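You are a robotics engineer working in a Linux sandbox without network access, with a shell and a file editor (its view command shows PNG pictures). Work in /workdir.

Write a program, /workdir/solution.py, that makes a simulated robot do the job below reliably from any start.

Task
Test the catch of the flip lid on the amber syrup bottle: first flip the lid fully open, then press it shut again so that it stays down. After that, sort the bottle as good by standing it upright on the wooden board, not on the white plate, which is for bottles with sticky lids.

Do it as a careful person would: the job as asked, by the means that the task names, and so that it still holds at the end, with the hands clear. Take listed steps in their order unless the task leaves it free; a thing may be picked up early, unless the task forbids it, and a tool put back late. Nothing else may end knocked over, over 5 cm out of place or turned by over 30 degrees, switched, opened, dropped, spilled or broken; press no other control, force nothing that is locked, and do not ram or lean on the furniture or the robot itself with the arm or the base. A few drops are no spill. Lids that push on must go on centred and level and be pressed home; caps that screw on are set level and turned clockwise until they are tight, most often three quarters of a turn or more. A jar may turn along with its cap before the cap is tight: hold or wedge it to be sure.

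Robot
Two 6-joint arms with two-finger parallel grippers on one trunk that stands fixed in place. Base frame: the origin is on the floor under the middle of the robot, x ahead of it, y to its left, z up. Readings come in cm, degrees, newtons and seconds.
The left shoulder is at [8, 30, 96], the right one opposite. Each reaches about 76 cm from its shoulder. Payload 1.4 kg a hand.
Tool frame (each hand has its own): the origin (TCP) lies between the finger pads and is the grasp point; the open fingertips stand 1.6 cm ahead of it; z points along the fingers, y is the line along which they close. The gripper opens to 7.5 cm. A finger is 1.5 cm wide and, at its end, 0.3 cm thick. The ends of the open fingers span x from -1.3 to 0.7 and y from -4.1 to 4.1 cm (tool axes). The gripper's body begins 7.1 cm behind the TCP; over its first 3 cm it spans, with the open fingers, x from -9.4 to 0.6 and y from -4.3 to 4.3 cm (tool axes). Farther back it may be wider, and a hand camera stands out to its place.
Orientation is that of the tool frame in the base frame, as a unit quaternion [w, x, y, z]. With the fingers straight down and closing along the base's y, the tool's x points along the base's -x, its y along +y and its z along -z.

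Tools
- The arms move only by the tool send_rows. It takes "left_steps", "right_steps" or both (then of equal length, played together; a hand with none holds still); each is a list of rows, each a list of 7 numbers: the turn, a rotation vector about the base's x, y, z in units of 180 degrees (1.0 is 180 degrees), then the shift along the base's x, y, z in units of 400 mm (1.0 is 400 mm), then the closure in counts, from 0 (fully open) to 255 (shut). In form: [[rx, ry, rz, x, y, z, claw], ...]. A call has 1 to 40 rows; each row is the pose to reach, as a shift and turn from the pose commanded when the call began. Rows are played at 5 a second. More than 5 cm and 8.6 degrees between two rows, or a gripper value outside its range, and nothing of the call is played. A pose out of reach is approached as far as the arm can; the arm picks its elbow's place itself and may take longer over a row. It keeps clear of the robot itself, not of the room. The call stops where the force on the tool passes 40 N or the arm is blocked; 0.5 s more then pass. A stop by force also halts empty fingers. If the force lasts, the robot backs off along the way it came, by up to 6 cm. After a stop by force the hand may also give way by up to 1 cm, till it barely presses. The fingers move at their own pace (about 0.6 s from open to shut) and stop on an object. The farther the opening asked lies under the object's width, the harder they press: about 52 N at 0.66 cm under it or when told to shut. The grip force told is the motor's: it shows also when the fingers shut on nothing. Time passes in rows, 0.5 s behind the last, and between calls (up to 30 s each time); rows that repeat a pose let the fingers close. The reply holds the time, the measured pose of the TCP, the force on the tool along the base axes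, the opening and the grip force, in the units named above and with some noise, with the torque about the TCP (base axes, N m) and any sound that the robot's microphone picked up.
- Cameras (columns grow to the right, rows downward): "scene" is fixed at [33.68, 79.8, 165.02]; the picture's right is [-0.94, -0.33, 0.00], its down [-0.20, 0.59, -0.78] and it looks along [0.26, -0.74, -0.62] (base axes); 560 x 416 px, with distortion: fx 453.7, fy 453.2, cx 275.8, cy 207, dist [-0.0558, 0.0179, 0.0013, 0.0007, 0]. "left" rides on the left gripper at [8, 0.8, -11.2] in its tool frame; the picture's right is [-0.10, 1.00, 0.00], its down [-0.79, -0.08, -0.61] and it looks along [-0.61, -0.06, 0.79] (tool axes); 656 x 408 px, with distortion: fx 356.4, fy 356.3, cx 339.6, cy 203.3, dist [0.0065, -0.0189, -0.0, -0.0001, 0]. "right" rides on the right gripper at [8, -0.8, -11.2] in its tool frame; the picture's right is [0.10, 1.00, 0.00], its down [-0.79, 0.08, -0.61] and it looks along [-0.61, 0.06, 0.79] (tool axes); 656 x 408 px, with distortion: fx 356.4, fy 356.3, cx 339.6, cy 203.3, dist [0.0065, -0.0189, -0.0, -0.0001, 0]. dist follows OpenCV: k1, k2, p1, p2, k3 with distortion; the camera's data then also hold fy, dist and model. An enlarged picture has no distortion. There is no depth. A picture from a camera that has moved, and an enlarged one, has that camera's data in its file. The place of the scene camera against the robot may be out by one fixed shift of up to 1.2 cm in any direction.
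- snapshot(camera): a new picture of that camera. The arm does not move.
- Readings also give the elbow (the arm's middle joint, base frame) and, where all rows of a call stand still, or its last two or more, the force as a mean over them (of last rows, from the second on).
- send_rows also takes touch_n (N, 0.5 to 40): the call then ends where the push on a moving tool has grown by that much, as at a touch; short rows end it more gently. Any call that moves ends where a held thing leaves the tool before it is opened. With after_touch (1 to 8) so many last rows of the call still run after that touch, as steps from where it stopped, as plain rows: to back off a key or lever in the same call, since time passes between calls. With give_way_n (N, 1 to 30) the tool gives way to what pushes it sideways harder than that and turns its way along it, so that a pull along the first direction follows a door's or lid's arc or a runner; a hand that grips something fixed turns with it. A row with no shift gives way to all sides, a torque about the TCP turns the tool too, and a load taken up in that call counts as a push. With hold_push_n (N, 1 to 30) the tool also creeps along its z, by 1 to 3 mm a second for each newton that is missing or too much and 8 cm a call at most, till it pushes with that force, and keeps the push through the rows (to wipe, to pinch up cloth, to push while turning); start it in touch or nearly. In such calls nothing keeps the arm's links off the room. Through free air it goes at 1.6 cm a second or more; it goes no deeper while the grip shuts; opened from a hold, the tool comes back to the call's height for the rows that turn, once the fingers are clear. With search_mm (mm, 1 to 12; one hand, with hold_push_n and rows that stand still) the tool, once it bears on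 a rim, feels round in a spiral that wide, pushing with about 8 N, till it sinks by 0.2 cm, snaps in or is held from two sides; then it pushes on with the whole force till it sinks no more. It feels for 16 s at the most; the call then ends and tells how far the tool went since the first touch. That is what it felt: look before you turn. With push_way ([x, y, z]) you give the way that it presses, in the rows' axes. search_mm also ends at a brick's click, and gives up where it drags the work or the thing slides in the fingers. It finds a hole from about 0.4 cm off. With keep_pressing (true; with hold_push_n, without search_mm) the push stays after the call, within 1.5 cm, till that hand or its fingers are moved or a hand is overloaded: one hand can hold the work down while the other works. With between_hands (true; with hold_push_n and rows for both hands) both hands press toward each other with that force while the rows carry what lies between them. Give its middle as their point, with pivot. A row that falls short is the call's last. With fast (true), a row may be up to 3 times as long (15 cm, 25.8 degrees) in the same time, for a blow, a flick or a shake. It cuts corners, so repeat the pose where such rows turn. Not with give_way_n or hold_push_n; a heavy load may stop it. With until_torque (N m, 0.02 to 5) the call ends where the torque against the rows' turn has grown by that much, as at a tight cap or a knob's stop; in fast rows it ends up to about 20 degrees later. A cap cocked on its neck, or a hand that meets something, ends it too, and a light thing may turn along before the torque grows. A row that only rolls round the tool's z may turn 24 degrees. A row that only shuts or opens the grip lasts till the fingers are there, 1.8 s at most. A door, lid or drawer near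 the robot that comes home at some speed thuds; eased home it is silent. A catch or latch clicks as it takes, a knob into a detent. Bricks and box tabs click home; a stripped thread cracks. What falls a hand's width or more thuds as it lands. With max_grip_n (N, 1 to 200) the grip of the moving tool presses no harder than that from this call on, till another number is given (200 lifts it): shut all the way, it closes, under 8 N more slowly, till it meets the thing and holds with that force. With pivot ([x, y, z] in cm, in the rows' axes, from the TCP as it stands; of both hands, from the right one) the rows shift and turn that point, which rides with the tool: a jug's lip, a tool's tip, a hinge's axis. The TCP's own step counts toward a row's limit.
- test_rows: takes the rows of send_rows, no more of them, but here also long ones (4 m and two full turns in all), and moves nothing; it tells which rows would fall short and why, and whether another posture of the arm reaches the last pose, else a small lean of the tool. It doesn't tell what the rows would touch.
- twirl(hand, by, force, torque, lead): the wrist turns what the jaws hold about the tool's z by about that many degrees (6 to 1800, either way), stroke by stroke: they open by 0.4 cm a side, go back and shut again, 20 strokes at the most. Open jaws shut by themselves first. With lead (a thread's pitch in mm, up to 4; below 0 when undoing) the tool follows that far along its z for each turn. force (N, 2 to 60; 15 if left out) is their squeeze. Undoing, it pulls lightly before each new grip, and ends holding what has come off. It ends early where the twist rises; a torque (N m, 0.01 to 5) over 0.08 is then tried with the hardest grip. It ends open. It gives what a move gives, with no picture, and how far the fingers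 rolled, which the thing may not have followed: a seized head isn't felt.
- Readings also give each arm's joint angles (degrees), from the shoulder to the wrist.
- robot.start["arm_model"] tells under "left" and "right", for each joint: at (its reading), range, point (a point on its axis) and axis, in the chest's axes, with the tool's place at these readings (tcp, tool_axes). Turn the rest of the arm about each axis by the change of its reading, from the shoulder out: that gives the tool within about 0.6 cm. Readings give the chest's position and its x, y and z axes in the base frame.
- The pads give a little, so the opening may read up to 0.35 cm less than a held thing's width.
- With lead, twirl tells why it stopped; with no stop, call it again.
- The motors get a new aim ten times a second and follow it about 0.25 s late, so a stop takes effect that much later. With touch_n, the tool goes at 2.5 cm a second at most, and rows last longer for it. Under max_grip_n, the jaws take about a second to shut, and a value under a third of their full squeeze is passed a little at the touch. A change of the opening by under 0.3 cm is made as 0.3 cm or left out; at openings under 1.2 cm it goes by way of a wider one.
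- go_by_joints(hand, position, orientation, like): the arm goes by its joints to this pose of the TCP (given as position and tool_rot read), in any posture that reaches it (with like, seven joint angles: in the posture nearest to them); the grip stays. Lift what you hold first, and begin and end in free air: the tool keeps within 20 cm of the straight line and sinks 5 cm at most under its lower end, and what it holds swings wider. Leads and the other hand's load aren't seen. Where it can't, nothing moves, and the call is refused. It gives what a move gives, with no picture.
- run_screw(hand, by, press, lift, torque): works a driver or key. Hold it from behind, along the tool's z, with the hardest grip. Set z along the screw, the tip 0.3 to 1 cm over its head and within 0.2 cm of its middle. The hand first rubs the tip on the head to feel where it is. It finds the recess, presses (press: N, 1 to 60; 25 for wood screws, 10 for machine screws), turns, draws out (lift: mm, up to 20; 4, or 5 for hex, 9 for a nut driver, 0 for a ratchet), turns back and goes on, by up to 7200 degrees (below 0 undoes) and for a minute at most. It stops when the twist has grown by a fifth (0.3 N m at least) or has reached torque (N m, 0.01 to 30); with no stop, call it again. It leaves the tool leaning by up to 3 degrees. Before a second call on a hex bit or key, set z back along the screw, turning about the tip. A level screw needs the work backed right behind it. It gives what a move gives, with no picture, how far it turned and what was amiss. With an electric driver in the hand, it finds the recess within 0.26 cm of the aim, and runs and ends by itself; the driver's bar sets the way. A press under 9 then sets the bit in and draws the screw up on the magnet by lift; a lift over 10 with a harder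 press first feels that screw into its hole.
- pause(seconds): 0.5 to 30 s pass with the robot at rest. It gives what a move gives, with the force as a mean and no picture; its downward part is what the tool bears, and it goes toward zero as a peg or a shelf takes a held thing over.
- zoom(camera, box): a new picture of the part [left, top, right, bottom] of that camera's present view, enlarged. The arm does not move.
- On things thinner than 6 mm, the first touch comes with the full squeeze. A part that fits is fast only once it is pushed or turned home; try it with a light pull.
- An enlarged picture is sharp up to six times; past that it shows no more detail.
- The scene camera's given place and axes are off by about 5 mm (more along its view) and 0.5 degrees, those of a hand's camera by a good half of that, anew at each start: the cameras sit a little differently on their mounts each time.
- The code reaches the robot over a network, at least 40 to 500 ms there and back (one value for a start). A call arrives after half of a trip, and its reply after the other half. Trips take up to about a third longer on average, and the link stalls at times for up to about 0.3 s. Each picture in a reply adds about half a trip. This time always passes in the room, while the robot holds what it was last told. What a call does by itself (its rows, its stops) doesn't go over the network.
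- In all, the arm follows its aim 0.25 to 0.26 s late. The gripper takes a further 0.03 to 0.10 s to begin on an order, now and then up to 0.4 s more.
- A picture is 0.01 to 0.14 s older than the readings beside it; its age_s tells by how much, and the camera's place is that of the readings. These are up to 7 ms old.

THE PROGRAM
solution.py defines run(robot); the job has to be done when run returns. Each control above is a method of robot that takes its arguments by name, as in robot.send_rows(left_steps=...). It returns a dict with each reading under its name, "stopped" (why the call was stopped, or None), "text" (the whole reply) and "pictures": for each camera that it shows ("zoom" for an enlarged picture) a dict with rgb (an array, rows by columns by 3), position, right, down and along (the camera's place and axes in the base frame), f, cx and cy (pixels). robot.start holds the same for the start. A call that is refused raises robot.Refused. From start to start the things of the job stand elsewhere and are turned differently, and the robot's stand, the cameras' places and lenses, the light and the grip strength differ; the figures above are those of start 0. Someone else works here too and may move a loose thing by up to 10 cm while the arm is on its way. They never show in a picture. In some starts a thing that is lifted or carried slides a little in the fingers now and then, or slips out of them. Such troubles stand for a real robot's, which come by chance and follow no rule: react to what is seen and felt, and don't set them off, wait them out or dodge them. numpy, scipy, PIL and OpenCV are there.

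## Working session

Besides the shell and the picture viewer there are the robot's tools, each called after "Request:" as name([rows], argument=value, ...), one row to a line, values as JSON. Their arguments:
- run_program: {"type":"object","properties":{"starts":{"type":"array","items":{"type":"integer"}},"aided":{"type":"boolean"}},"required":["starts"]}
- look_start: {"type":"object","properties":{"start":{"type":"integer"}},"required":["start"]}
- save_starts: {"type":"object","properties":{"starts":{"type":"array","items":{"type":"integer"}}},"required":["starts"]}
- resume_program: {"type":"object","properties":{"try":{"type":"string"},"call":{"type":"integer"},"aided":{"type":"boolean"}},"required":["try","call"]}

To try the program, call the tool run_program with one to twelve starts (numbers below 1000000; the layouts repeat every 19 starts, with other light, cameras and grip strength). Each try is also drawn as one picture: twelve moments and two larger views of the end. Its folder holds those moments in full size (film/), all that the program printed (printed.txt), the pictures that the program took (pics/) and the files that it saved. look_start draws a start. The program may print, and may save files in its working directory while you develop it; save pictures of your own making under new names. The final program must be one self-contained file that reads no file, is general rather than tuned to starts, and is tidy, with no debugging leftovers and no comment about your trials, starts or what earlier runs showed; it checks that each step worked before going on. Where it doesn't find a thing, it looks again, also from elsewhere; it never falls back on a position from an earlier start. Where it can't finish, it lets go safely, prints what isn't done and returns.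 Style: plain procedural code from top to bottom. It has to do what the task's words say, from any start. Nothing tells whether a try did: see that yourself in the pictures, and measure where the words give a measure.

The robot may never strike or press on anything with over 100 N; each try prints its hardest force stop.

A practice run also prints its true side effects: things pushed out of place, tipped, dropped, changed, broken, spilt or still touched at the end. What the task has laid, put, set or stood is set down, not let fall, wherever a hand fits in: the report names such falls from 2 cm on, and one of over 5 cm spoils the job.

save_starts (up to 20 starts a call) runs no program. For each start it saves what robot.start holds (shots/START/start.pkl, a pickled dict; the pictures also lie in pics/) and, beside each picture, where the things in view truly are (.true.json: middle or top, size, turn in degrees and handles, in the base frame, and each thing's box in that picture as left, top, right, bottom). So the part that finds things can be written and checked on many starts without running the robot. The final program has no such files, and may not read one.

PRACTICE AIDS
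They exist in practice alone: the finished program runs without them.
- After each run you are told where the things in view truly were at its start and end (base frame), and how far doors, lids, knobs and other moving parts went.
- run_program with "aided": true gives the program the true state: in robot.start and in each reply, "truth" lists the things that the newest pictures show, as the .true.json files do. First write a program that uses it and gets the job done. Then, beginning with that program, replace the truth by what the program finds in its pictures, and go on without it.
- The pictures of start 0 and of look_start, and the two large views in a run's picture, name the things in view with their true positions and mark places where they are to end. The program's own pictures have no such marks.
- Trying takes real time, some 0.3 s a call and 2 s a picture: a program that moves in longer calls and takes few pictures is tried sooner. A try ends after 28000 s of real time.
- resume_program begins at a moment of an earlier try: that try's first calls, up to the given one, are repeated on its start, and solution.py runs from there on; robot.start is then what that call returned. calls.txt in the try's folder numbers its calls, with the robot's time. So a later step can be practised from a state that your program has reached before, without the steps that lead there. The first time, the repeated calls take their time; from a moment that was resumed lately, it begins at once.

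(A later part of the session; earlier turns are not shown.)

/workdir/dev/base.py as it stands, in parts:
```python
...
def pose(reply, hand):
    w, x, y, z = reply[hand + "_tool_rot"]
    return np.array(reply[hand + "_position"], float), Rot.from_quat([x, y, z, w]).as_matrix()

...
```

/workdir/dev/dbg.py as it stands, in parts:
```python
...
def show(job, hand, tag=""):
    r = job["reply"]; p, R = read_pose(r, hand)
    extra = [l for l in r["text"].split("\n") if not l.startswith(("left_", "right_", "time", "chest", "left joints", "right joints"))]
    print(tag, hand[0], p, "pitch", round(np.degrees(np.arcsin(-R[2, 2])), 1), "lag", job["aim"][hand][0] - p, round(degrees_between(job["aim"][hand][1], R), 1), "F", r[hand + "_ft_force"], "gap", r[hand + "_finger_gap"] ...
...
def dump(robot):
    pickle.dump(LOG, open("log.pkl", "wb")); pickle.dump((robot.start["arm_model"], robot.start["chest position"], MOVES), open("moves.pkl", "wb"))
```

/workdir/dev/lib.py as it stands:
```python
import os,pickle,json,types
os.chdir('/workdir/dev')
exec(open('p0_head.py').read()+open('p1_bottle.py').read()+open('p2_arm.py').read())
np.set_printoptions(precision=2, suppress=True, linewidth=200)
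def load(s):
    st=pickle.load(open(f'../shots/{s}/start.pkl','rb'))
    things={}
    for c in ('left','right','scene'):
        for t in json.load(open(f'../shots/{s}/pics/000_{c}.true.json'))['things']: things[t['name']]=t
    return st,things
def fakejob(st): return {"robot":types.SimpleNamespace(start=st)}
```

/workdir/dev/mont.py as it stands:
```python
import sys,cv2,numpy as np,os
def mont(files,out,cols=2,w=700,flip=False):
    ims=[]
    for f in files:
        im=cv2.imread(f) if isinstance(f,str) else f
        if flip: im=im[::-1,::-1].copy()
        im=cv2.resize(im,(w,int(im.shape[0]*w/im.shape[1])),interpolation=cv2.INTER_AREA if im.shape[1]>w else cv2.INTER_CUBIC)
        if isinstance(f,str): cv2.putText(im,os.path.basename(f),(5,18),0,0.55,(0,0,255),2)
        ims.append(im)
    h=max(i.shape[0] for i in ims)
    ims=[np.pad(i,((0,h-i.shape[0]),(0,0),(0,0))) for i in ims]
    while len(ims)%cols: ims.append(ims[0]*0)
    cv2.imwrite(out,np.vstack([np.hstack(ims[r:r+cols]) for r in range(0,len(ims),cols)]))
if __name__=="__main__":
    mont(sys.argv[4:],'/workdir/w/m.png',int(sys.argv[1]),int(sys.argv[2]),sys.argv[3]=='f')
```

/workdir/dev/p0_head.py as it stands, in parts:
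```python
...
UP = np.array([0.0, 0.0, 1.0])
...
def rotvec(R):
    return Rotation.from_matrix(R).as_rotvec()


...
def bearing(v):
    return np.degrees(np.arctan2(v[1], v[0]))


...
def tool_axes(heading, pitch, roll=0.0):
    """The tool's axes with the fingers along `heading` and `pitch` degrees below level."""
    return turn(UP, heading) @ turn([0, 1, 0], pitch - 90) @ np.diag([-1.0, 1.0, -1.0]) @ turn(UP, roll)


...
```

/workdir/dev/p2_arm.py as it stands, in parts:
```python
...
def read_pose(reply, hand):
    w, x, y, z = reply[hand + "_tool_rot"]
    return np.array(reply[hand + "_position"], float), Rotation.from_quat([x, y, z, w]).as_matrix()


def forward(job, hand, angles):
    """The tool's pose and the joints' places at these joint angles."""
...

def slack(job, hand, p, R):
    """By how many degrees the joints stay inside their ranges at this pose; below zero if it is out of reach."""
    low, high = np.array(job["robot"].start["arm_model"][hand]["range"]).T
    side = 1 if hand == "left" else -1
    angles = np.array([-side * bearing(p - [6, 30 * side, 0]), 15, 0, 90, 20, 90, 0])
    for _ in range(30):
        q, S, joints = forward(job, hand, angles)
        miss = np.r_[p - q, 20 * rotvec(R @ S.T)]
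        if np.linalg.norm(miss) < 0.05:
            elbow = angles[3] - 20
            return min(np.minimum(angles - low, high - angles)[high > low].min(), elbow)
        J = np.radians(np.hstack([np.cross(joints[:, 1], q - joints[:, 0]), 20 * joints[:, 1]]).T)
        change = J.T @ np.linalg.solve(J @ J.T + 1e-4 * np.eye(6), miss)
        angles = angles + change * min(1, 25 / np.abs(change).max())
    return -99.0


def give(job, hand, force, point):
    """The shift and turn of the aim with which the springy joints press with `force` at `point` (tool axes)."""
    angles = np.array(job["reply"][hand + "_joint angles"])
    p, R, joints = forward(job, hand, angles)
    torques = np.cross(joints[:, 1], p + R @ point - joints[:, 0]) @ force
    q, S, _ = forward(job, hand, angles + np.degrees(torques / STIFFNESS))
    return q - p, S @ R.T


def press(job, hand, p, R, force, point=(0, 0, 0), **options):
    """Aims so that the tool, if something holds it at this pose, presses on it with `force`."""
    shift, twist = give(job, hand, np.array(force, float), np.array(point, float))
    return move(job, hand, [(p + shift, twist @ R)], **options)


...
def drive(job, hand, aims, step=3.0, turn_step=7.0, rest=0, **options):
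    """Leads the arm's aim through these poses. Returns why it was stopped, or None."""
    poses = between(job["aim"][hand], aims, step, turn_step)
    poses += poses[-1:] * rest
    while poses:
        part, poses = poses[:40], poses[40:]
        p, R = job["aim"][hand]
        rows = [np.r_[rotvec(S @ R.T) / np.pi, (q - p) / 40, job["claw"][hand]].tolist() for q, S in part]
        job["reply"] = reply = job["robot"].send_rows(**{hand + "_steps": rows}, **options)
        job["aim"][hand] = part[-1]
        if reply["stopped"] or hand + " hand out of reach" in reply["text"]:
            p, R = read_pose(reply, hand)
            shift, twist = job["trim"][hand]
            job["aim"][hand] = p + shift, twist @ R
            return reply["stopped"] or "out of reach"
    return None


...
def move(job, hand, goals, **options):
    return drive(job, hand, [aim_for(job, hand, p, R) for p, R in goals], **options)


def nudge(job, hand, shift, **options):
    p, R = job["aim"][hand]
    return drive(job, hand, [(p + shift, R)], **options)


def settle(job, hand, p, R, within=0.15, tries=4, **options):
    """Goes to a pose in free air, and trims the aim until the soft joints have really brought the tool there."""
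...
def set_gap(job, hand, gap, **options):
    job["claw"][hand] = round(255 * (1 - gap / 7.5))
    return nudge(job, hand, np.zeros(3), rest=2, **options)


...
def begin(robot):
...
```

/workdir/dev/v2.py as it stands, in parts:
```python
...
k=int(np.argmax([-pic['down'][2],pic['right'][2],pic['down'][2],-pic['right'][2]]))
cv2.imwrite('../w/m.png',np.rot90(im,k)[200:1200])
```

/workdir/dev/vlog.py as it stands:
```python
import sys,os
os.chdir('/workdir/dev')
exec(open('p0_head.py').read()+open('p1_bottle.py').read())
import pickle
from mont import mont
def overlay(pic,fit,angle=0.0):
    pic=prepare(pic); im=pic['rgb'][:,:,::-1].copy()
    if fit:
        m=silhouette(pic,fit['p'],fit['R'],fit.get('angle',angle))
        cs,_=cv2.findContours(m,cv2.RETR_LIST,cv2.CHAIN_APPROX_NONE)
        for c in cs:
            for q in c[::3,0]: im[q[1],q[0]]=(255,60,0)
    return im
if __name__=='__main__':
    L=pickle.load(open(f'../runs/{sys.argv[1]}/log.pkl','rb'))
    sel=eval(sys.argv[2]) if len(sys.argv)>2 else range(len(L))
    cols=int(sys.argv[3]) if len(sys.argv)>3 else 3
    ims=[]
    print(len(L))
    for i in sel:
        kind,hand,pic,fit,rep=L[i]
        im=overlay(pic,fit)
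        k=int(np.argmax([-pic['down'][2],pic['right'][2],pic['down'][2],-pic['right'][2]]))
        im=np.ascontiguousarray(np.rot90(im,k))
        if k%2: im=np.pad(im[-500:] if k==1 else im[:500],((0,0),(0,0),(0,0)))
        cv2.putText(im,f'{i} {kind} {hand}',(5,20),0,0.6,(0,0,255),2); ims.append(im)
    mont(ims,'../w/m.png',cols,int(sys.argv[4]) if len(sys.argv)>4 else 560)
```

```bash
cd /workdir; head -46 runs/010_start8/printed.txt | cut -c1-290; cd dev; python3 vlog.py 010_start8 "range(2,10)" 8 240
```

```text
look l (array([54.49,  4.63, 89.28]), np.float64(-48.1), array([ 1.56, -2.58,  0.  ]), array([0.87, 1.  , 0.76]))
look l (array([53.7 ,  5.16, 89.03]), np.float64(-49.0), array([ 1.46, -1.54,  0.  ]), array([0.77, 0.86, 0.64]))
 l [52.74  6.27 98.06] pitch 17.8 lag [ 0.15 -0.05  0.05] 0.2 F [-3.0, 1.2, 0.2] gap 7.5 (-0.0, ([54.0, 5.2, 97.3], -48.0, 0)) 
 l [52.77  6.27 98.08] pitch 17.8 lag [ 0.12 -0.05  0.03] 0.3 F [-2.7, 1.2, 0.2] gap 4.5 (-0.0, ([53.9, 5.1, 97.3], -48.0, 1)) 
lift l [52.88  6.22 98.69] pitch 19.0 lag [ 0.98 -0.52  4.61] 7.9 F [-0.8, 1.6, -7.2] gap 4.5 (-0.0, ([53.9, 5.1, 97.7], -48.0, 2)) 
carry l [ 47.48  -3.23 100.73] pitch 17.3 lag [ 0.46 -0.75  2.51] 5.6 F [-8.6, 4.3, -5.7] gap 4.5 (-0.0, ([47.9, -5.0, 99.0], -84.0, 2)) 
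down 2 l [47.26 -3.41 98.96] pitch 16.4 lag [ 0.06 -0.4   0.62] 2.6 F [0.5, -0.4, 1.4] gap 4.5 (-0.0, ([47.7, -5.2, 97.4], -84.0, 2)) 
down 0 l [47.19 -3.46 98.89] pitch 16.3 lag [-0.09 -0.09 -0.78] 1.1 F [-0.6, 0.4, 2.2] gap 4.5 (-0.0, ([47.7, -5.2, 97.4], -84.0, 2)) 
down -3 l [47.2  -3.43 98.78] pitch 16.3 lag [-0.57  0.34 -2.79] 4.8 F [-1.8, 2.1, 4.8] gap 4.5 (-0.0, ([47.8, -5.2, 97.4], -85.0, 2)) 
down -6 l [47.28 -3.4  98.65] pitch 16.6 lag [-1.22  0.82 -4.73] 8.7 F [-2.1, 1.9, 7.2] gap 4.5 (-0.0, ([47.8, -5.2, 97.3], -85.0, 1)) 
down -10 l [47.38 -3.35 98.5 ] pitch 16.7 lag [-2.26  1.53 -7.24] 14.1 F [-1.0, 0.2, 11.8] gap 4.5 (-0.0, ([47.9, -5.2, 97.3], -85.0, 1)) 
 r [ 36.74  -8.64 105.61] pitch -0.2 lag [-0.09 -0.01 -0.35] 0.8 F [1.1, -1.0, 3.6] gap 7.5 (-0.0, ([47.9, -5.2, 97.3], -85.0, 1)) 
look r (array([46.63, -4.68, 90.65]), np.float64(-86.1), array([-0.06,  2.71,  0.  ]), array([0.83, 0.87, 0.58]))
 r [ 40.66  -6.23 107.2 ] pitch -2.1 lag [ 0.13 -0.   -0.18] 0.5 F [0.0, 0.3, 0.6] gap 7.5 (-0.0, ([47.8, -5.2, 97.3], -85.0, 1)) 
look r (array([46.5 , -5.04, 90.38]), np.float64(-85.5), array([-0.65,  4.73,  0.  ]), array([0.87, 0.78, 0.57]))
 r [ 42.18  -5.76 106.35] pitch -4.4 lag [ 0.16 -0.03  0.1 ] 0.3 F [-3.0, 0.0, 0.8] gap 0.0 (-0.0, ([47.8, -5.2, 97.3], -85.0, 1)) 
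[ 42.97  -5.68 106.23]
in 0 r [ 42.75  -5.72 106.45] pitch -4.6 lag [ 0.38  0.01 -0.09] 0.5 F [-5.9, -0.9, -0.4] gap 0.0 (-0.0, ([47.9, -5.2, 97.3], -85.0, 1)) 
 l [47.37 -3.35 98.49] pitch 16.4 lag [-2.25  1.53 -7.23] 14.3 F [0.3, 1.0, 11.3] gap 4.5 (-0.0, ([47.9, -5.2, 97.3], -85.0, 1)) 
in 1.5 r [ 42.83  -5.75 106.43] pitch -4.6 lag [ 0.75 -0.29 -0.09] 1.6 F [-5.2, -1.2, -0.2] gap 0.0 (-0.0, ([47.9, -5.2, 97.3], -85.0, 1)) 
 l [47.39 -3.35 98.49] pitch 16.5 lag [-2.27  1.53 -7.23] 14.1 F [-0.4, 0.7, 11.1] gap 4.5 (-0.0, ([47.9, -5.2, 97.3], -85.0, 1)) 
in 3 r [ 42.93  -5.75 106.43] pitch -4.6 lag [ 1.09 -0.63 -0.1 ] 2.8 F [-5.5, -2.1, 0.2] gap 0.0 (-0.0, ([47.9, -5.2, 97.3], -85.0, 1)) 
 l [47.43 -3.34 98.47] pitch 16.6 lag [-2.31  1.52 -7.21] 13.9 F [0.1, -0.4, 11.5] gap 4.5 (-0.0, ([47.9, -5.2, 97.3], -85.0, 1)) 
up 2 r [ 42.98  -5.75 106.59] pitch -4.1 lag [ 0.98 -0.68  2.35] 4.8 F [-3.2, -1.2, -5.7] gap 0.0 (-0.0, ([47.9, -5.2, 97.3], -85.0, 1)) 
up 4 r [ 43.01  -5.75 107.18] pitch -4.9 lag [ 0.78 -0.76  3.7 ] 7.4 F [-2.5, -0.6, -6.0] gap 0.0 (0.1, ([48.0, -5.2, 97.3], -84.0, 0)) 
up 6 r [ 43.04  -5.77 107.27] pitch -4.9 lag [ 0.43 -0.89  5.47] 10.9 F [-4.2, -0.1, -6.8] gap 0.0 (0.3, ([48.0, -5.2, 97.3], -84.0, 0)) 
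up 7 r [ 43.05  -5.78 107.32] pitch -5.1 lag [ 0.22 -0.97  6.35] 12.6 F [-3.5, 0.0, -7.1] gap 0.0 (0.3, ([48.0, -5.2, 97.3], -84.0, 0)) 
up 8 r [ 43.07  -5.77 107.33] pitch -5.1 lag [-0.01 -1.08  7.27] 14.4 F [-4.2, 0.5, -7.3] gap 0.0 (0.4, ([48.0, -5.2, 97.3], -84.0, 0)) 
up 9 r [ 42.84  -5.54 106.21] pitch -2.5 lag [ 0.16 -0.03  0.12] 0.3 F [-0.2, 0.3, -0.2] gap 0.0 (-0.0, ([48.0, -5.2, 97.3], -84.0, 0)) ['stops so far: 1', 'stopped in row 3 (right hand): the arm was blocked; the commanded pose is now the measured one']
up 10 r [ 43.34  -5.63 107.64] pitch -5.3 lag [ 0.16 -0.03  0.12] 0.3 F [0.6, -0.1, 0.8] gap 0.0 (-0.0, ([48.7, -5.2, 98.2], -83.0, 2)) ['stops so far: 2', 'stopped in row 14 (right hand): the arm was blocked; the commanded pose is now the measured one']
up 11 r [ 43.43  -5.95 108.38] pitch -7.4 lag [ 0.16 -0.03  0.12] 0.3 F [-1.0, 0.3, -0.6] gap 0.0 (-0.0, ([49.0, -5.7, 99.2], -84.0, 4)) ['stops so far: 3', 'stopped in row 14 (right hand): the arm was blocked; the commanded pose is now the measured one']
up 12 r [ 43.28  -6.22 109.2 ] pitch -8.9 lag [ 0.16 -0.03  0.12] 0.3 F [0.3, -0.4, -1.0] gap 0.0 (-0.0, ([49.0, -6.1, 100.0], -85.0, 6)) ['stops so far: 4', 'stopped in row 14 (right hand): the arm was blocked; the commanded pose is now the measured one']
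up 14 r [ 40.5   -7.87 120.11] pitch -31.2 lag [ 0.14 -0.07 -0.27] 1.2 F [-1.1, -0.3, -1.6] gap 0.0 (-0.0, ([48.9, -5.9, 99.6], -84.0, 5)) ['stops so far: 4']
front r [ 41.97  -6.24 108.83] pitch 10.5 lag [ 0.44  0.16 -1.14] 2.8 F [-3.0, -0.5, -1.8] gap 0.0 (-0.0, ([48.9, -5.9, 99.5], -84.0, 4)) ['stops so far: 4']
arc -1.8 17.9 r [ 43.32  -6.19 108.58] pitch 10.9 lag [ 0.49  0.22 -0.89] 2.4 F [-4.2, -0.9, -1.1] gap 0.0 (-0.0, ([48.9, -5.9, 99.5], -84.0, 4)) ['stops so far: 4']
arc -0.6 18.7 r [ 44.26  -5.88 108.98] pitch 11.7 lag [ 0.74  0.01 -0.49] 1.4 F [-4.6, -1.8, -3.6] gap 0.0 (-0.0, ([49.3, -5.6, 99.4], -83.0, 4)) ['stops so far: 4']
arc 0.9 19.4 r [ 45.28  -5.43 108.85] pitch 13.6 lag [ 1.22 -0.33  0.34] 1.4 F [-9.6, -1.7, -4.1] gap 0.0 (-0.0, ([50.2, -4.9, 99.2], -81.0, 4)) ['stops so far: 4']
arc 2.5 19.6 r [ 46.44  -5.1  108.98] pitch 14.0 lag [ 1.66 -0.53  0.41] 2.6 F [-9.6, -3.4, -2.5] gap 0.0 (0.0, ([51.3, -4.0, 99.0], -79.0, 4)) ['stops so far: 4']
arc 3.9 19.3 r [ 48.16  -5.71 108.41] pitch 14.4 lag [1.33 0.19 0.68] 1.8 F [-9.4, -5.0, -2.1] gap 0.0 (-0.0, ([51.9, -3.2, 98.9], -77.0, 4)) ['stops so far: 4']
arc 4.7 18.5 r [ 50.12  -6.21 108.99] pitch 11.8 lag [ 0.17  0.75 -0.7 ] 2.3 F [-4.2, -2.5, 0.2] gap 0.0 (-0.0, ([49.8, -5.1, 99.1], -82.0, 5)) ['stops so far: 4']
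stop 1.5 r [ 50.31  -6.16 108.23] pitch 12.7 lag [-0.1   0.61 -1.78] 3.8 F [-1.1, -1.5, 0.3] gap 0.0 (-0.0, ([49.6, -5.2, 99.0], -82.0, 4)) ['stops so far: 4']
stop 3 r [ 50.13  -6.21 107.05] pitch 14.9 lag [-0.2   0.51 -2.21] 4.5 F [-1.6, -1.6, -1.2] gap 0.0 (-0.0, ([49.4, -5.2, 98.8], -82.0, 4)) ['stops so far: 4']
off r [ 46.24 -12.43 111.63] pitch 6.9 lag [ 0.32  0.13 -0.98] 2.3 F [1.2, 1.0, 0.0] gap 0.0 (-0.0, ([49.3, -5.3, 98.8], -83.0, 4)) ['stops so far: 4']
 r [ 44.31 -12.58 108.62] pitch 7.3 lag [ 0.11  0.09 -1.11] 2.4 F [0.3, 0.2, -2.6] gap 7.47 (-0.0, ([49.3, -5.3, 98.7], -83.0, 4)) ['stops so far: 4']
look r (array([47.61, -4.86, 91.39]), np.float64(-81.0), array([-0.65,  4.73,  0.  ]), array([0.85, 0.93, 0.39]))
 r [ 42.33 -11.   107.59] pitch 1.3 lag [-0.11  0.21 -0.92] 2.3 F [3.1, -0.5, -0.5] gap 7.47 (-0.0, ([49.2, -5.3, 98.7], -83.0, 4)) ['stops so far: 4']
12
```

View /workdir/w/m.png

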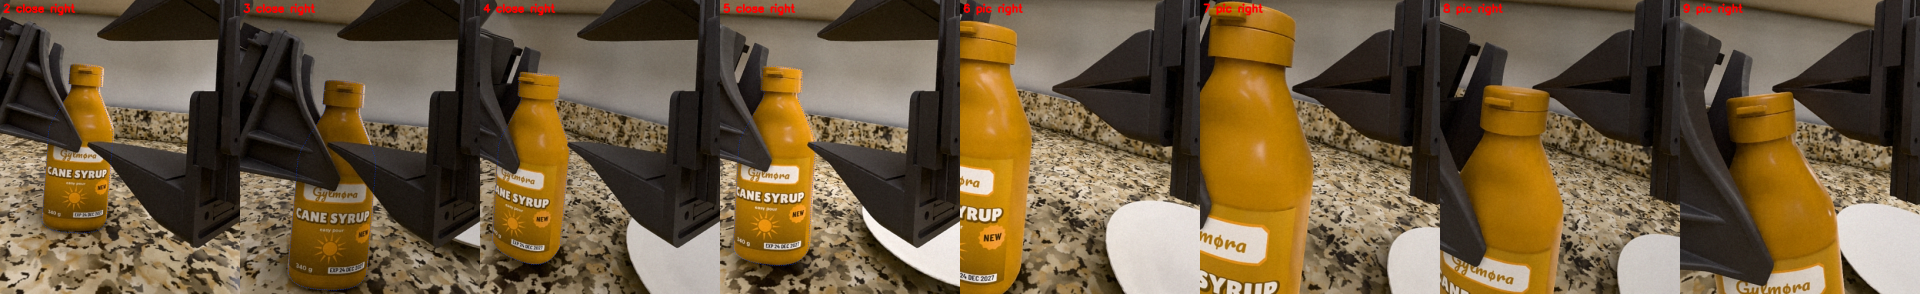

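```bash
cd /workdir/dev; python3 - <<'EOF'
s=open('p2_arm.py').read()
a=s.index('def slack('); b=s.index('def give(')
s=s[:a]+'''def solve(job, hand, p, R):
    """The joint angles for this pose of the tool, or None."""
    side = 1 if hand == "left" else -1
    angles = np.array([-side * bearing(p - [6, 30 * side, 0]), 15, 0, 90, 20, 90, 0])
    for _ in range(30):
        q, S, joints = forward(job, hand, angles)
        miss = np.r_[p - q, 20 * rotvec(R @ S.T)]
        if np.linalg.norm(miss) < 0.05:
            return angles
        J = np.radians(np.hstack([np.cross(joints[:, 1], q - joints[:, 0]), 20 * joints[:, 1]]).T)
        change = J.T @ np.linalg.solve(J @ J.T + 1e-4 * np.eye(6), miss)
        angles = angles + change * min(1, 25 / np.abs(change).max())
    return None


def slack(job, hand, p, R):
    """By how many degrees the joints stay inside their ranges, and the elbow bent, at this pose."""
    angles = solve(job, hand, p, R)
    if angles is None:
        return -99.0
    low, high = np.array(job["robot"].start["arm_model"][hand]["range"]).T
    return min(np.minimum(angles - low, high - angles)[high > low].min(), angles[3] - 20)


'''+s[b:]
open('p2_arm.py','w').write(s)
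EOF
cat > m1.py <<'EOF'
exec(open('/workdir/dev/lib.py').read())
import sys
am,cp,M=pickle.load(open(f'../runs/{sys.argv[1]}/moves.pkl','rb'))
job=fakejob({'arm_model':am,'chest position':cp})
for i,(hand,aim,r) in enumerate(M):
    q=np.array(r[hand+'_joint angles']); p,R=read_pose(r,hand)
    a=solve(job,hand,*aim[hand]); b=solve(job,hand,p,R)
    if a is None or b is None: continue
    _,_,J=forward(job,hand,q)
    tq=np.cross(J[:,1],p-J[:,0])@np.array(r[hand+'_ft_force'])+100*J[:,1]@np.array(r[hand+'_ft_torque'])
    k=[0,1,3,4,5,6]
    if np.abs(a-b).max()>4 or r['stopped']: print(i,hand[0],r['time'],'q',q[k].round(0),'dq',(a-b)[k].round(1),'tq',(-tq[k]/100).round(1),r['stopped'] or '', 'L',r['left_ft_force'][2],r['left_position'][2])
EOF
python3 m1.py 010_start8; cat ../runs/010_start8/calls.txt | sed -n 30,50p | cut -c1-250
```

```text
15 l 32.9 q [ 25.  27.  96.  -2.  34. -25.] dq [ 0.1  3.   1.6  4.4  1.3 -0.5] tq [ 0.1  3.5  2.   0.5  0.6 -0.2]  L 7.2 98.65
16 l 35.2 q [ 25.  27.  95.  -2.  34. -25.] dq [ 0.2  4.1  2.8  7.5  2.8 -0.9] tq [-0.2  5.7  4.   1.3  0.8 -0.2]  L 11.8 98.5
31 r 57.9 q [ 21.   2. 144. -62.  71.  90.] dq [-0.5 -0.9 -2.  -4.2  2.4  0.6] tq [-0.4 -2.2 -2.8 -1.2  0.4  0.2]  L 10.2 98.46
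32 r 59.5 q [ 21.   2. 144. -62.  71.  90.] dq [-0.5 -1.5 -2.3 -7.   2.5  1.1] tq [-1.  -2.3 -3.3 -1.4  0.6  0.3]  L 10.8 98.46
33 r 60.9 q [ 21.   2. 144. -62.  71.  90.] dq [-0.5 -1.9 -2.5 -8.2  2.5  1.3] tq [-0.8 -2.6 -3.4 -1.5  0.5  0.3]  L 9.7 98.47
34 r 62.4 q [ 21.   2. 144. -62.  71.  90.] dq [-0.5 -2.2 -2.8 -9.6  2.5  1.5] tq [-1.1 -2.7 -3.6 -1.6  0.6  0.3]  L 10.1 98.47
35 r 64.3 q [ 21.   2. 144. -59.  70.  89.] dq [-0.3  0.3 -0.4 -0.1 -0.5  0.2] tq [-0.2 -0.2 -0.2 -0.2  0.1 -0. ] stopped in row 3 (right hand): the arm was blocked; the commanded pose is now the measured one L 1.7 98.83
36 r 68.5 q [ 21.   3. 143. -62.  71.  89.] dq [-0.3  0.3 -0.4 -0.1 -0.5  0.3] tq [ 0.1  0.2  0.3  0.1 -0.  -0. ] stopped in row 14 (right hand): the arm was blocked; the commanded pose is now the measured one L -0.4 99.72
37 r 72.6 q [ 21.   2. 144. -64.  72.  89.] dq [-0.3  0.3 -0.4 -0.1 -0.5  0.3] tq [-0.4 -0.2 -0.5 -0.2  0.2  0. ] stopped in row 14 (right hand): the arm was blocked; the commanded pose is now the measured one L -0.2 100.66
38 r 76.8 q [ 21.   2. 144. -65.  72.  90.] dq [-0.3  0.4 -0.4 -0.1 -0.5  0.3] tq [ 0.2 -0.5 -0.5 -0.3 -0.   0. ] stopped in row 14 (right hand): the arm was blocked; the commanded pose is now the measured one L 0.0 101.43
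52 r 100.1 q [  2.   4. 115. -17.  34.  77.] dq [ 0.2  1.6 -1.9  4.2 -0.3 -2.9] tq [-0.2 -0.2  0.1  0.  -0.2 -0. ]  L -1.0 100.37
53 r 101.9 q [  2.   4. 115. -17.  34.  77.] dq [ 0.2  1.5 -1.8  4.2 -0.3 -2.9] tq [-0.3  0.1 -0.3 -0.1  0.2 -0. ]  L -1.1 100.35
54 r 103.1 q [  1.   6. 120. -21.  28.  74.] dq [ 0.2  1.6 -1.6  6.2 -0.2 -4.7] tq [ 0.6  1.   1.2  0.3 -0.1 -0.2]  L -1.7 100.33
55 r 104.1 q [  1.   6. 120. -19.  28.  72.] dq [ 0.2  1.5 -1.5  4.9 -0.1 -3.8] tq [-0.5  0.  -0.3 -0.1  0.1  0. ]  L -1.3 100.3
56 r 105.1 q [  1.   6. 120. -19.  28.  72.] dq [ 0.3  1.2 -1.4  4.8  0.1 -3.5] tq [-0.7 -0.1 -0.5 -0.2  0.2  0. ]  L -1.2 100.29
57 r 106.2 q [  1.   5. 120. -20.  28.  72.] dq [ 0.2  1.  -1.3  5.   0.3 -3.5] tq [-0.  -1.  -0.8 -0.2 -0.1  0.1]  L -1.1 100.27
61 r 113.0 q [  4.  15. 117. -31.  36.  77.] dq [-0.   1.4 -2.2  5.2 -0.4 -2.9] tq [-1.2  0.  -1.5 -0.4  1.   0.1]  L -0.9 100.19
62 r 114.0 q [  4.  16. 116. -30.  36.  77.] dq [-0.   1.6 -2.2  5.1 -0.4 -3.1] tq [-1.   0.4 -0.6 -0.1  0.7  0.1]  L -2.1 100.17
63 r 115.1 q [  4.  16. 116. -30.  36.  77.] dq [ 0.   1.7 -2.3  5.2 -0.4 -3.4] tq [-0.8  0.1 -0.7 -0.2  0.5  0. ]  L -1.3 100.16
64 r 118.8 q [ 10.  22. 107. -30.  41.  78.] dq [ 0.4  1.7 -2.5  5.3  0.  -2.2] tq [-0.2  0.2 -1.2 -0.3  0.8  0.1]  L -1.4 100.09
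65 r 120.9 q [ 10.  22. 105. -25.  41.  78.] dq [ 0.4  0.3 -2.4  4.5 -0.  -2.1] tq [ 0.3 -1.2 -1.2 -0.4  0.   0.2]  L -1.6 100.07
66 r 122.6 q [ 10.  20. 104. -22.  42.  78.] dq [ 0.4  0.4 -2.4  4.7  0.  -2.1] tq [ 0.1 -0.9 -0.7 -0.2 -0.1  0.1]  L -1.8 100.05
67 r 124.2 q [ 11.  17. 106. -22.  42.  78.] dq [ 0.4  0.3 -1.1  4.2  0.  -1.8] tq [ 1.5 -0.5  1.1  0.4 -1.   0.1]  L -1.5 100.06
68 r 126.0 q [ 11.  13. 111. -23.  44.  78.] dq [ 0.6  0.2 -0.8  4.  -1.4 -1.7] tq [ 1.2 -1.1  0.4  0.1 -0.8  0.1]  L -1.7 100.15
69 r 128.3 q [ 11.   8. 116. -25.  47.  78.] dq [ 1.3  0.3 -0.4  4.2 -3.7 -1.6] tq [ 2.8 -1.   1.3  0.4 -1.5  0.1]  L -1.6 100.34
70 r 129.7 q [ 16.   0. 128. -35.  67.  84.] dq [ 1.6  0.1  0.5  3.1 -4.3 -0.5] tq [ 2.2 -1.   1.2  0.3 -1.2  0. ]  L -1.5 100.36
71 r 130.8 q [ 16.  -0. 130. -36.  68.  85.] dq [ 2.6  0.4  0.5  3.4 -7.6 -0.4] tq [ 4.5 -1.6  1.4  0.3 -2.1  0.1]  L -1.7 100.23
72 r 131.8 q [ 18.  -0. 130. -36.  67.  86.] dq [  3.    0.5   0.3   4.3 -10.3  -0.9] tq [ 3.9 -0.8  1.8  0.5 -1.9  0.1]  L -1.6 100.23
73 r 132.8 q [ 18.  -0. 130. -36.  66.  86.] dq [  3.3   0.7  -0.1   5.4 -11.5  -1.3] tq [ 3.7 -0.7  0.9  0.3 -1.7  0.1]  L -2.3 100.23
74 r 134.8 q [ 18.   0. 131. -38.  66.  85.] dq [  3.5   1.6   0.3   5.5 -12.8  -1.6] tq [ 4.6  0.6  2.6  0.9 -2.  -0.2]  L -2.2 99.96
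75 r 136.4 q [ 18.   0. 131. -37.  65.  85.] dq [  3.5   2.1   0.4   7.9 -11.9  -2.3] tq [ 4.7  0.7  2.4  0.9 -1.8 -0.1]  L -4.3 99.42
76 r 138.5 q [ 18.   0. 131. -37.  65.  84.] dq [  3.6   2.8   1.   10.1 -11.2  -2.9] tq [ 4.1  1.7  3.   1.3 -1.5 -0.2]  L -2.5 99.31
77 r 140.1 q [ 18.   1. 131. -37.  65.  84.] dq [  3.6   3.5   1.4  13.1 -10.8  -3.6] tq [ 5.   2.5  3.9  1.7 -1.7 -0.3]  L -2.2 99.31
78 r 141.7 q [ 18.   1. 130. -36.  65.  83.] dq [  3.7   4.4   2.   15.  -10.1  -4. ] tq [ 4.5  3.4  4.5  2.  -1.5 -0.4]  L -2.2 99.3
79 r 143.3 q [ 18.   1. 130. -36.  65.  82.] dq [ 3.7  5.   2.5 17.6 -9.7 -4.7] tq [ 4.8  4.1  6.3  2.6 -1.8 -0.6]  L -2.0 99.32
80 r 145.5 q [ 18.   1. 130. -38.  67.  82.] dq [  3.2   0.8  -0.    4.8 -11.2  -0.8] tq [-0.1  0.8  0.3  0.3  0.1 -0.1] stopped in row 4 (right hand): the arm was blocked; the commanded pose is now the measured one L 0.7 99.28
81 r 147.5 q [ 12. -15. 140. -26.  57.  83.] dq [ 3.9  0.5  1.2  1.3 -9.3 -0.1] tq [ 0.5 -0.4  0.5  0.1 -0.5 -0. ]  L 0.7 99.27
30 48.1 s send_rows
31 49.1 s send_rows
32 50.1 s send_rows
33 51.6 s send_rows
34 53.0 s send_rows
35 54.4 s send_rows
36 56.2 s send_rows
37 57.9 s send_rows
38 59.5 s send_rows
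39 60.9 s send_rows
40 62.4 s send_rows
41 64.3 s send_rows
42 68.5 s send_rows
43 72.6 s send_rows
44 76.8 s send_rows
45 80.6 s send_rows
46 82.6 s send_rows
47 84.0 s send_rows
48 85.0 s send_rows
49 86.0 s send_rows
50 87.4 s send_rows
```

```bash
cd /workdir/dev; python3 - <<'EOF'
s=open('p2_arm.py').read()
s=s.replace('''            p, R = read_pose(reply, hand)
            shift, twist = job["trim"][hand]
            job["aim"][hand] = p + shift, twist @ R
''','''            job["aim"][hand] = read_pose(reply, hand)
''')
open('p2_arm.py','w').write(s)
EOF
cat > e6.py <<'EOF'

def run(robot):
    try: main(robot)
    finally: dump(robot)

def main(robot):
    job = begin(robot)
    for hand, sy in (("right", -30), ("left", 30)):
        move(job, hand, [(np.array([27, sy, 103.]), tool_axes(0, 70)), (np.array([28, sy, 110.]), tool_axes(0, 45))])
    set_gap(job, "right", 0)
    R = tool_axes(30, 32, 90); p = np.array([50, -7, 89.9]); T = (0, 0, 1.62)
    def start():
        job["trim"]["right"] = np.zeros(3), np.eye(3)
        move(job, "right", [(p + 4 * UP, R)]); settle(job, "right", p + 3 * UP, R); move(job, "right", [(p, R)], step=1); show(job, "right", "START")
    for rest in (0, 1):
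        start()
        for f in (4, 8, 9, 10, 11, 12, 13, 14, 16, 18, 20):
            stop = press(job, "right", p, R, -f * UP, T, step=1.0, rest=rest); show(job, "right", f"rest{rest} {f}")
            if stop: break
    start()
    goals = []
    for f in (8, 20, 20.5, 21, 6):
        s, tw = give(job, "right", -f * UP, np.array(T)); goals.append((p + s, tw @ R))
    move(job, "right", goals, step=1.5); show(job, "right", "transient")
    start()
    for keep in (False, True):
        for k in range(2):
            job["reply"] = robot.send_rows(right_steps=[[0, 0, 0, 0, 0, 0, 255]] * 25, hold_push_n=18, push_way=[0, 0, -1], keep_pressing=keep); show(job, "right", f"hold {keep}")
        job["reply"] = robot.pause(seconds=1); show(job, "right", "pause")
        nudge(job, "left", 2 * UP); show(job, "right", "other moved")
        job["reply"] = robot.send_rows(right_steps=[[0, 0, 0, 0, 0, 0.025 * k, 255] for k in (1, 2, 3)]); show(job, "right", "up3")
        job["aim"]["right"] = read_pose(job["reply"], "right")
        start()
EOF
cat p0_head.py p1_bottle.py p2_arm.py dbg.py e6.py > ../solution.py
```

```text
(no output)
```

Request:
run_program(starts=[8], aided=true)

```text
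start 8: the program ran to its end; ended at 107 s after 63 calls; force stops 0; side effects: none; picture: runs/011_start8/film.png
truly, at the start (base frame, cm): cane syrup bottle flip lid middle [54.0, 5.2, 106.1], turned to -0.0 degrees (shut 0.0, open 150.0); cane syrup bottle middle [54.0, 5.2, 97.3], turned -48.0 degrees; cutting board middle [68.2, 35.1, 90.1], turned -1.0 degrees; side plate middle [60.0, -23.7, 90.0], turned 0.0 degrees; dish cabinet drawer middle [54.2, 2.5, 76.2], slid to 0.0 (shut 0.0, open 39.0)
truly, at the end (base frame, cm): cane syrup bottle flip lid middle [54.0, 5.2, 106.1], turned to -0.0 degrees (shut 0.0, open 150.0); cane syrup bottle middle [54.0, 5.2, 97.3], turned -48.0 degrees; cutting board middle [68.2, 35.1, 90.1], turned -1.0 degrees; dish cabinet drawer middle [54.2, 2.5, 76.2], slid to 0.0 (shut 0.0, open 39.0); side plate middle [60.4, -24.0, 90.0], turned -2.0 degrees
truly, parts that move: cane syrup bottle flip lid turns from 0 (shut) to 150 (open) degrees: -0 at the start, -0 to -0 on the way, -0 at the end; dish cabinet drawer slides from 0 (shut) to 390 (open) mm: 0 at the start, 0 to 0 on the way, 0 at the end
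5.2, 97.3], -48.0, 0)) ['stops so far: 2', 'stopped in row 2 (right hand): the arm was blocked (hand on something outside); the commanded pose is now the measured one']
START r [50.24 -6.87 91.44] pitch 29.7 lag [-0.04  0.32 -0.21] 1.4 F [-2.7, -1.3, 4.0] gap 0.0 (-0.0, ([54.0, 5.2, 97.3], -48.0, 0)) ['stops so far: 2']
transient r [50.17 -6.91 91.13] pitch 30.2 lag [-2.6  -0.96 -5.2 ] 10.0 F [-6.4, -3.7, 10.4] gap 0.0 (-0.0, ([54.0, 5.2, 97.3], -48.0, 0)) ['stops so far: 2']
START r [50.33 -6.85 91.45] pitch 29.8 lag [ 0.05  0.22 -0.13] 1.2 F [-1.9, -0.7, 5.2] gap 0.0 (-0.0, ([54.0, 5.2, 97.3], -48.0, 0)) ['stops so far: 2']
hold False r [52.25 -5.73 91.64] pitch 17.3 lag [-1.87 -0.9  -0.32] 11.4 F [-10.6, -6.5, 19.4] gap 0.0 (-0.0, ([54.0, 5.2, 97.3], -48.0, 0)) ['stops so far: 2']
hold False r [52.49 -5.57 91.84] pitch 15.7 lag [-2.11 -1.06 -0.52] 13.0 F [-9.7, -6.4, 19.7] gap 0.0 (-0.0, ([54.0, 5.2, 97.3], -48.0, 0)) ['stops so far: 2']
pause r [52.49 -5.57 91.84] pitch 15.7 lag [-2.11 -1.06 -0.52] 13.0 F [-10.2, -7.1, 19.6] gap 0.0 (-0.0, ([54.0, 5.2, 97.3], -48.0, 0)) ['stops so far: 2']
other moved r [52.5  -5.57 91.84] pitch 15.7 lag [-2.12 -1.06 -0.52] 13.0 F [-10.0, -5.9, 20.8] gap 0.0 (-0.0, ([54.0, 5.2, 97.3], -48.0, 0)) ['stops so far: 2']
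up3 r [52.62 -5.83 91.59] pitch 19.4 lag [-2.24 -0.8  -0.27] 9.3 F [4.7, 2.0, 4.4] gap 0.0 (-0.0, ([54.0, 5.2, 97.3], -48.0, 0)) ['stops so far: 2']
START r [49.68 -7.18 91.34] pitch 31.3 lag [1.98 0.9  3.11] 7.7 F [-4.8, -3.7, 10.3] gap 0.0 (-0.0, ([54.0, 5.2, 97.3], -48.0, 0)) ['stops so far: 2']
hold True r [51.55 -6.34 90.92] pitch 22.1 lag [0.11 0.06 3.53] 2.1 F [-10.7, -6.7, 20.3] gap 0.0 (-0.0, ([54.0, 5.2, 97.3], -48.0, 0)) ['stops so far: 2']
hold True r [51.62 -6.26 90.97] pitch 21.7 lag [ 0.04 -0.02  3.48] 2.6 F [-9.3, -7.5, 20.1] gap 0.0 (-0.0, ([54.0, 5.2, 97.3], -48.0, 0)) ['stops so far: 2']
pause r [51.62 -6.26 90.97] pitch 21.7 lag [ 0.04 -0.02  3.48] 2.6 F [-9.7, -7.6, 20.8] gap 0.0 (-0.0, ([54.0, 5.2, 97.3], -48.0, 0)) ['stops so far: 2']
other moved r [51.62 -6.26 90.97] pitch 21.7 lag [ 0.04 -0.02  3.48] 2.6 F [-9.7, -6.2, 20.5] gap 0.0 (-0.0, ([54.0, 5.2, 97.3], -48.0, 0)) ['stops so far: 2']
up3 r [51.68 -6.28 91.2 ] pitch 23.7 lag [-0.02  0.    3.25] 0.8 F [3.9, 0.5, 1.9] gap 0.0 (-0.0, ([54.0, 5.2, 97.3], -48.0, 0)) ['stops so far: 2']
START r [50.   -6.95 91.38] pitch 31.0 lag [2.08 1.01 3.06] 8.7 F [-4.4, -3.0, 5.3] gap 0.0 (-0.0, ([54.0, 5.2, 97.3], -48.0, 0)) ['stops so far: 2']
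```

```bash
cd /workdir; sed 's/gap 0.0 (.*, [0-9]*)) //' runs/011_start8/printed.txt | cut -c1-400
```

```text
START r [50.39 -6.88 91.42] pitch 29.6 lag [-0.57  0.04 -1.99] 2.9 F [-2.5, -1.1, 5.5] 
rest0 4 r [50.44 -6.84 91.22] pitch 29.7 lag [-2.28 -0.84 -5.39] 10.1 F [-6.3, -3.5, 8.1] 
rest0 8 r [50.35 -6.85 90.93] pitch 30.2 lag [-4.21 -1.8  -8.43] 16.9 F [-7.9, -4.2, 14.6] 
rest0 9 r [50.32 -6.86 90.84] pitch 30.4 lag [-4.75 -2.06 -9.07] 18.5 F [-5.8, -5.1, 15.5] 
rest0 10 r [50.28 -6.87 90.79] pitch 30.5 lag [-5.29 -2.33 -9.76] 20.2 F [-5.5, -4.1, 15.7] 
rest0 11 r [50.26 -6.85 90.74] pitch 30.5 lag [ -5.85  -2.63 -10.42] 22.0 F [-9.1, -6.8, 18.7] 
rest0 12 r [50.24 -6.88 90.71] pitch 30.5 lag [ -6.43  -2.87 -11.08] 23.7 F [-8.2, -5.4, 18.1] 
rest0 13 r [50.23 -6.88 90.68] pitch 30.5 lag [ -7.05  -3.16 -11.75] 25.6 F [-5.8, -4.4, 18.4] 
rest0 14 r [50.7  -6.66 91.96] pitch 27.9 lag [0. 0. 0.] 0.0 F [-0.6, -0.5, 1.4] ['stops so far: 1', 'stopped in row 1 (right hand): the arm was blocked (hand on something outside); the commanded pose is now the measured one']
START r [50.29 -6.76 91.44] pitch 29.7 lag [-0.02  0.1  -0.2 ] 0.9 F [-0.9, 1.0, 4.8] ['stops so far: 1']
rest1 4 r [50.23 -6.77 91.24] pitch 29.9 lag [-1.61 -0.73 -3.58] 6.5 F [-3.7, -2.0, 9.1] ['stops so far: 1']
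rest1 8 r [50.13 -6.78 90.98] pitch 30.3 lag [-3.53 -1.7  -6.63] 13.4 F [-4.9, -3.5, 10.6] ['stops so far: 1']
rest1 9 r [50.1  -6.81 90.9 ] pitch 30.6 lag [-4.05 -1.94 -7.27] 14.9 F [-4.4, -2.9, 13.1] ['stops so far: 1']
rest1 10 r [50.07 -6.8  90.85] pitch 30.6 lag [-4.61 -2.23 -7.94] 16.7 F [-5.9, -3.0, 13.9] ['stops so far: 1']
rest1 11 r [50.07 -6.78 90.79] pitch 30.7 lag [-5.2  -2.53 -8.6 ] 18.3 F [-5.5, -2.7, 16.1] ['stops so far: 1']
rest1 12 r [50.05 -6.77 90.75] pitch 30.9 lag [-5.79 -2.82 -9.25] 20.0 F [-5.9, -4.7, 16.3] ['stops so far: 1']
rest1 13 r [50.5  -6.55 92.02] pitch 28.0 lag [0. 0. 0.] 0.0 F [-1.1, -1.0, 2.0] ['stops so far: 2', 'stopped in row 2 (right hand): the arm was blocked (hand on something outside); the commanded pose is now the measured one']
START r [50.24 -6.87 91.44] pitch 29.7 lag [-0.04  0.32 -0.21] 1.4 F [-2.7, -1.3, 4.0] ['stops so far: 2']
transient r [50.17 -6.91 91.13] pitch 30.2 lag [-2.6  -0.96 -5.2 ] 10.0 F [-6.4, -3.7, 10.4] ['stops so far: 2']
START r [50.33 -6.85 91.45] pitch 29.8 lag [ 0.05  0.22 -0.13] 1.2 F [-1.9, -0.7, 5.2] ['stops so far: 2']
hold False r [52.25 -5.73 91.64] pitch 17.3 lag [-1.87 -0.9  -0.32] 11.4 F [-10.6, -6.5, 19.4] ['stops so far: 2']
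hold False r [52.49 -5.57 91.84] pitch 15.7 lag [-2.11 -1.06 -0.52] 13.0 F [-9.7, -6.4, 19.7] ['stops so far: 2']
pause r [52.49 -5.57 91.84] pitch 15.7 lag [-2.11 -1.06 -0.52] 13.0 F [-10.2, -7.1, 19.6] ['stops so far: 2']
other moved r [52.5  -5.57 91.84] pitch 15.7 lag [-2.12 -1.06 -0.52] 13.0 F [-10.0, -5.9, 20.8] ['stops so far: 2']
up3 r [52.62 -5.83 91.59] pitch 19.4 lag [-2.24 -0.8  -0.27] 9.3 F [4.7, 2.0, 4.4] ['stops so far: 2']
START r [49.68 -7.18 91.34] pitch 31.3 lag [1.98 0.9  3.11] 7.7 F [-4.8, -3.7, 10.3] ['stops so far: 2']
hold True r [51.55 -6.34 90.92] pitch 22.1 lag [0.11 0.06 3.53] 2.1 F [-10.7, -6.7, 20.3] ['stops so far: 2']
hold True r [51.62 -6.26 90.97] pitch 21.7 lag [ 0.04 -0.02  3.48] 2.6 F [-9.3, -7.5, 20.1] ['stops so far: 2']
pause r [51.62 -6.26 90.97] pitch 21.7 lag [ 0.04 -0.02  3.48] 2.6 F [-9.7, -7.6, 20.8] ['stops so far: 2']
other moved r [51.62 -6.26 90.97] pitch 21.7 lag [ 0.04 -0.02  3.48] 2.6 F [-9.7, -6.2, 20.5] ['stops so far: 2']
up3 r [51.68 -6.28 91.2 ] pitch 23.7 lag [-0.02  0.    3.25] 0.8 F [3.9, 0.5, 1.9] ['stops so far: 2']
START r [50.   -6.95 91.38] pitch 31.0 lag [2.08 1.01 3.06] 8.7 F [-4.4, -3.0, 5.3] ['stops so far: 2']
```

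```bash
cd /workdir/dev; python3 - <<'EOF'
exec(open('/workdir/dev/lib.py').read())
from mont import mont
ims=[]
for s in range(19):
    st,T=load(s); im=st['pictures']['scene']['rgb'][:,:,::-1].copy(); cv2.putText(im,str(s),(5,30),0,1,(0,0,255),2); ims.append(im)
mont(ims,'../w/m.png',5,390)
EOF
```

```text
(no output)
```

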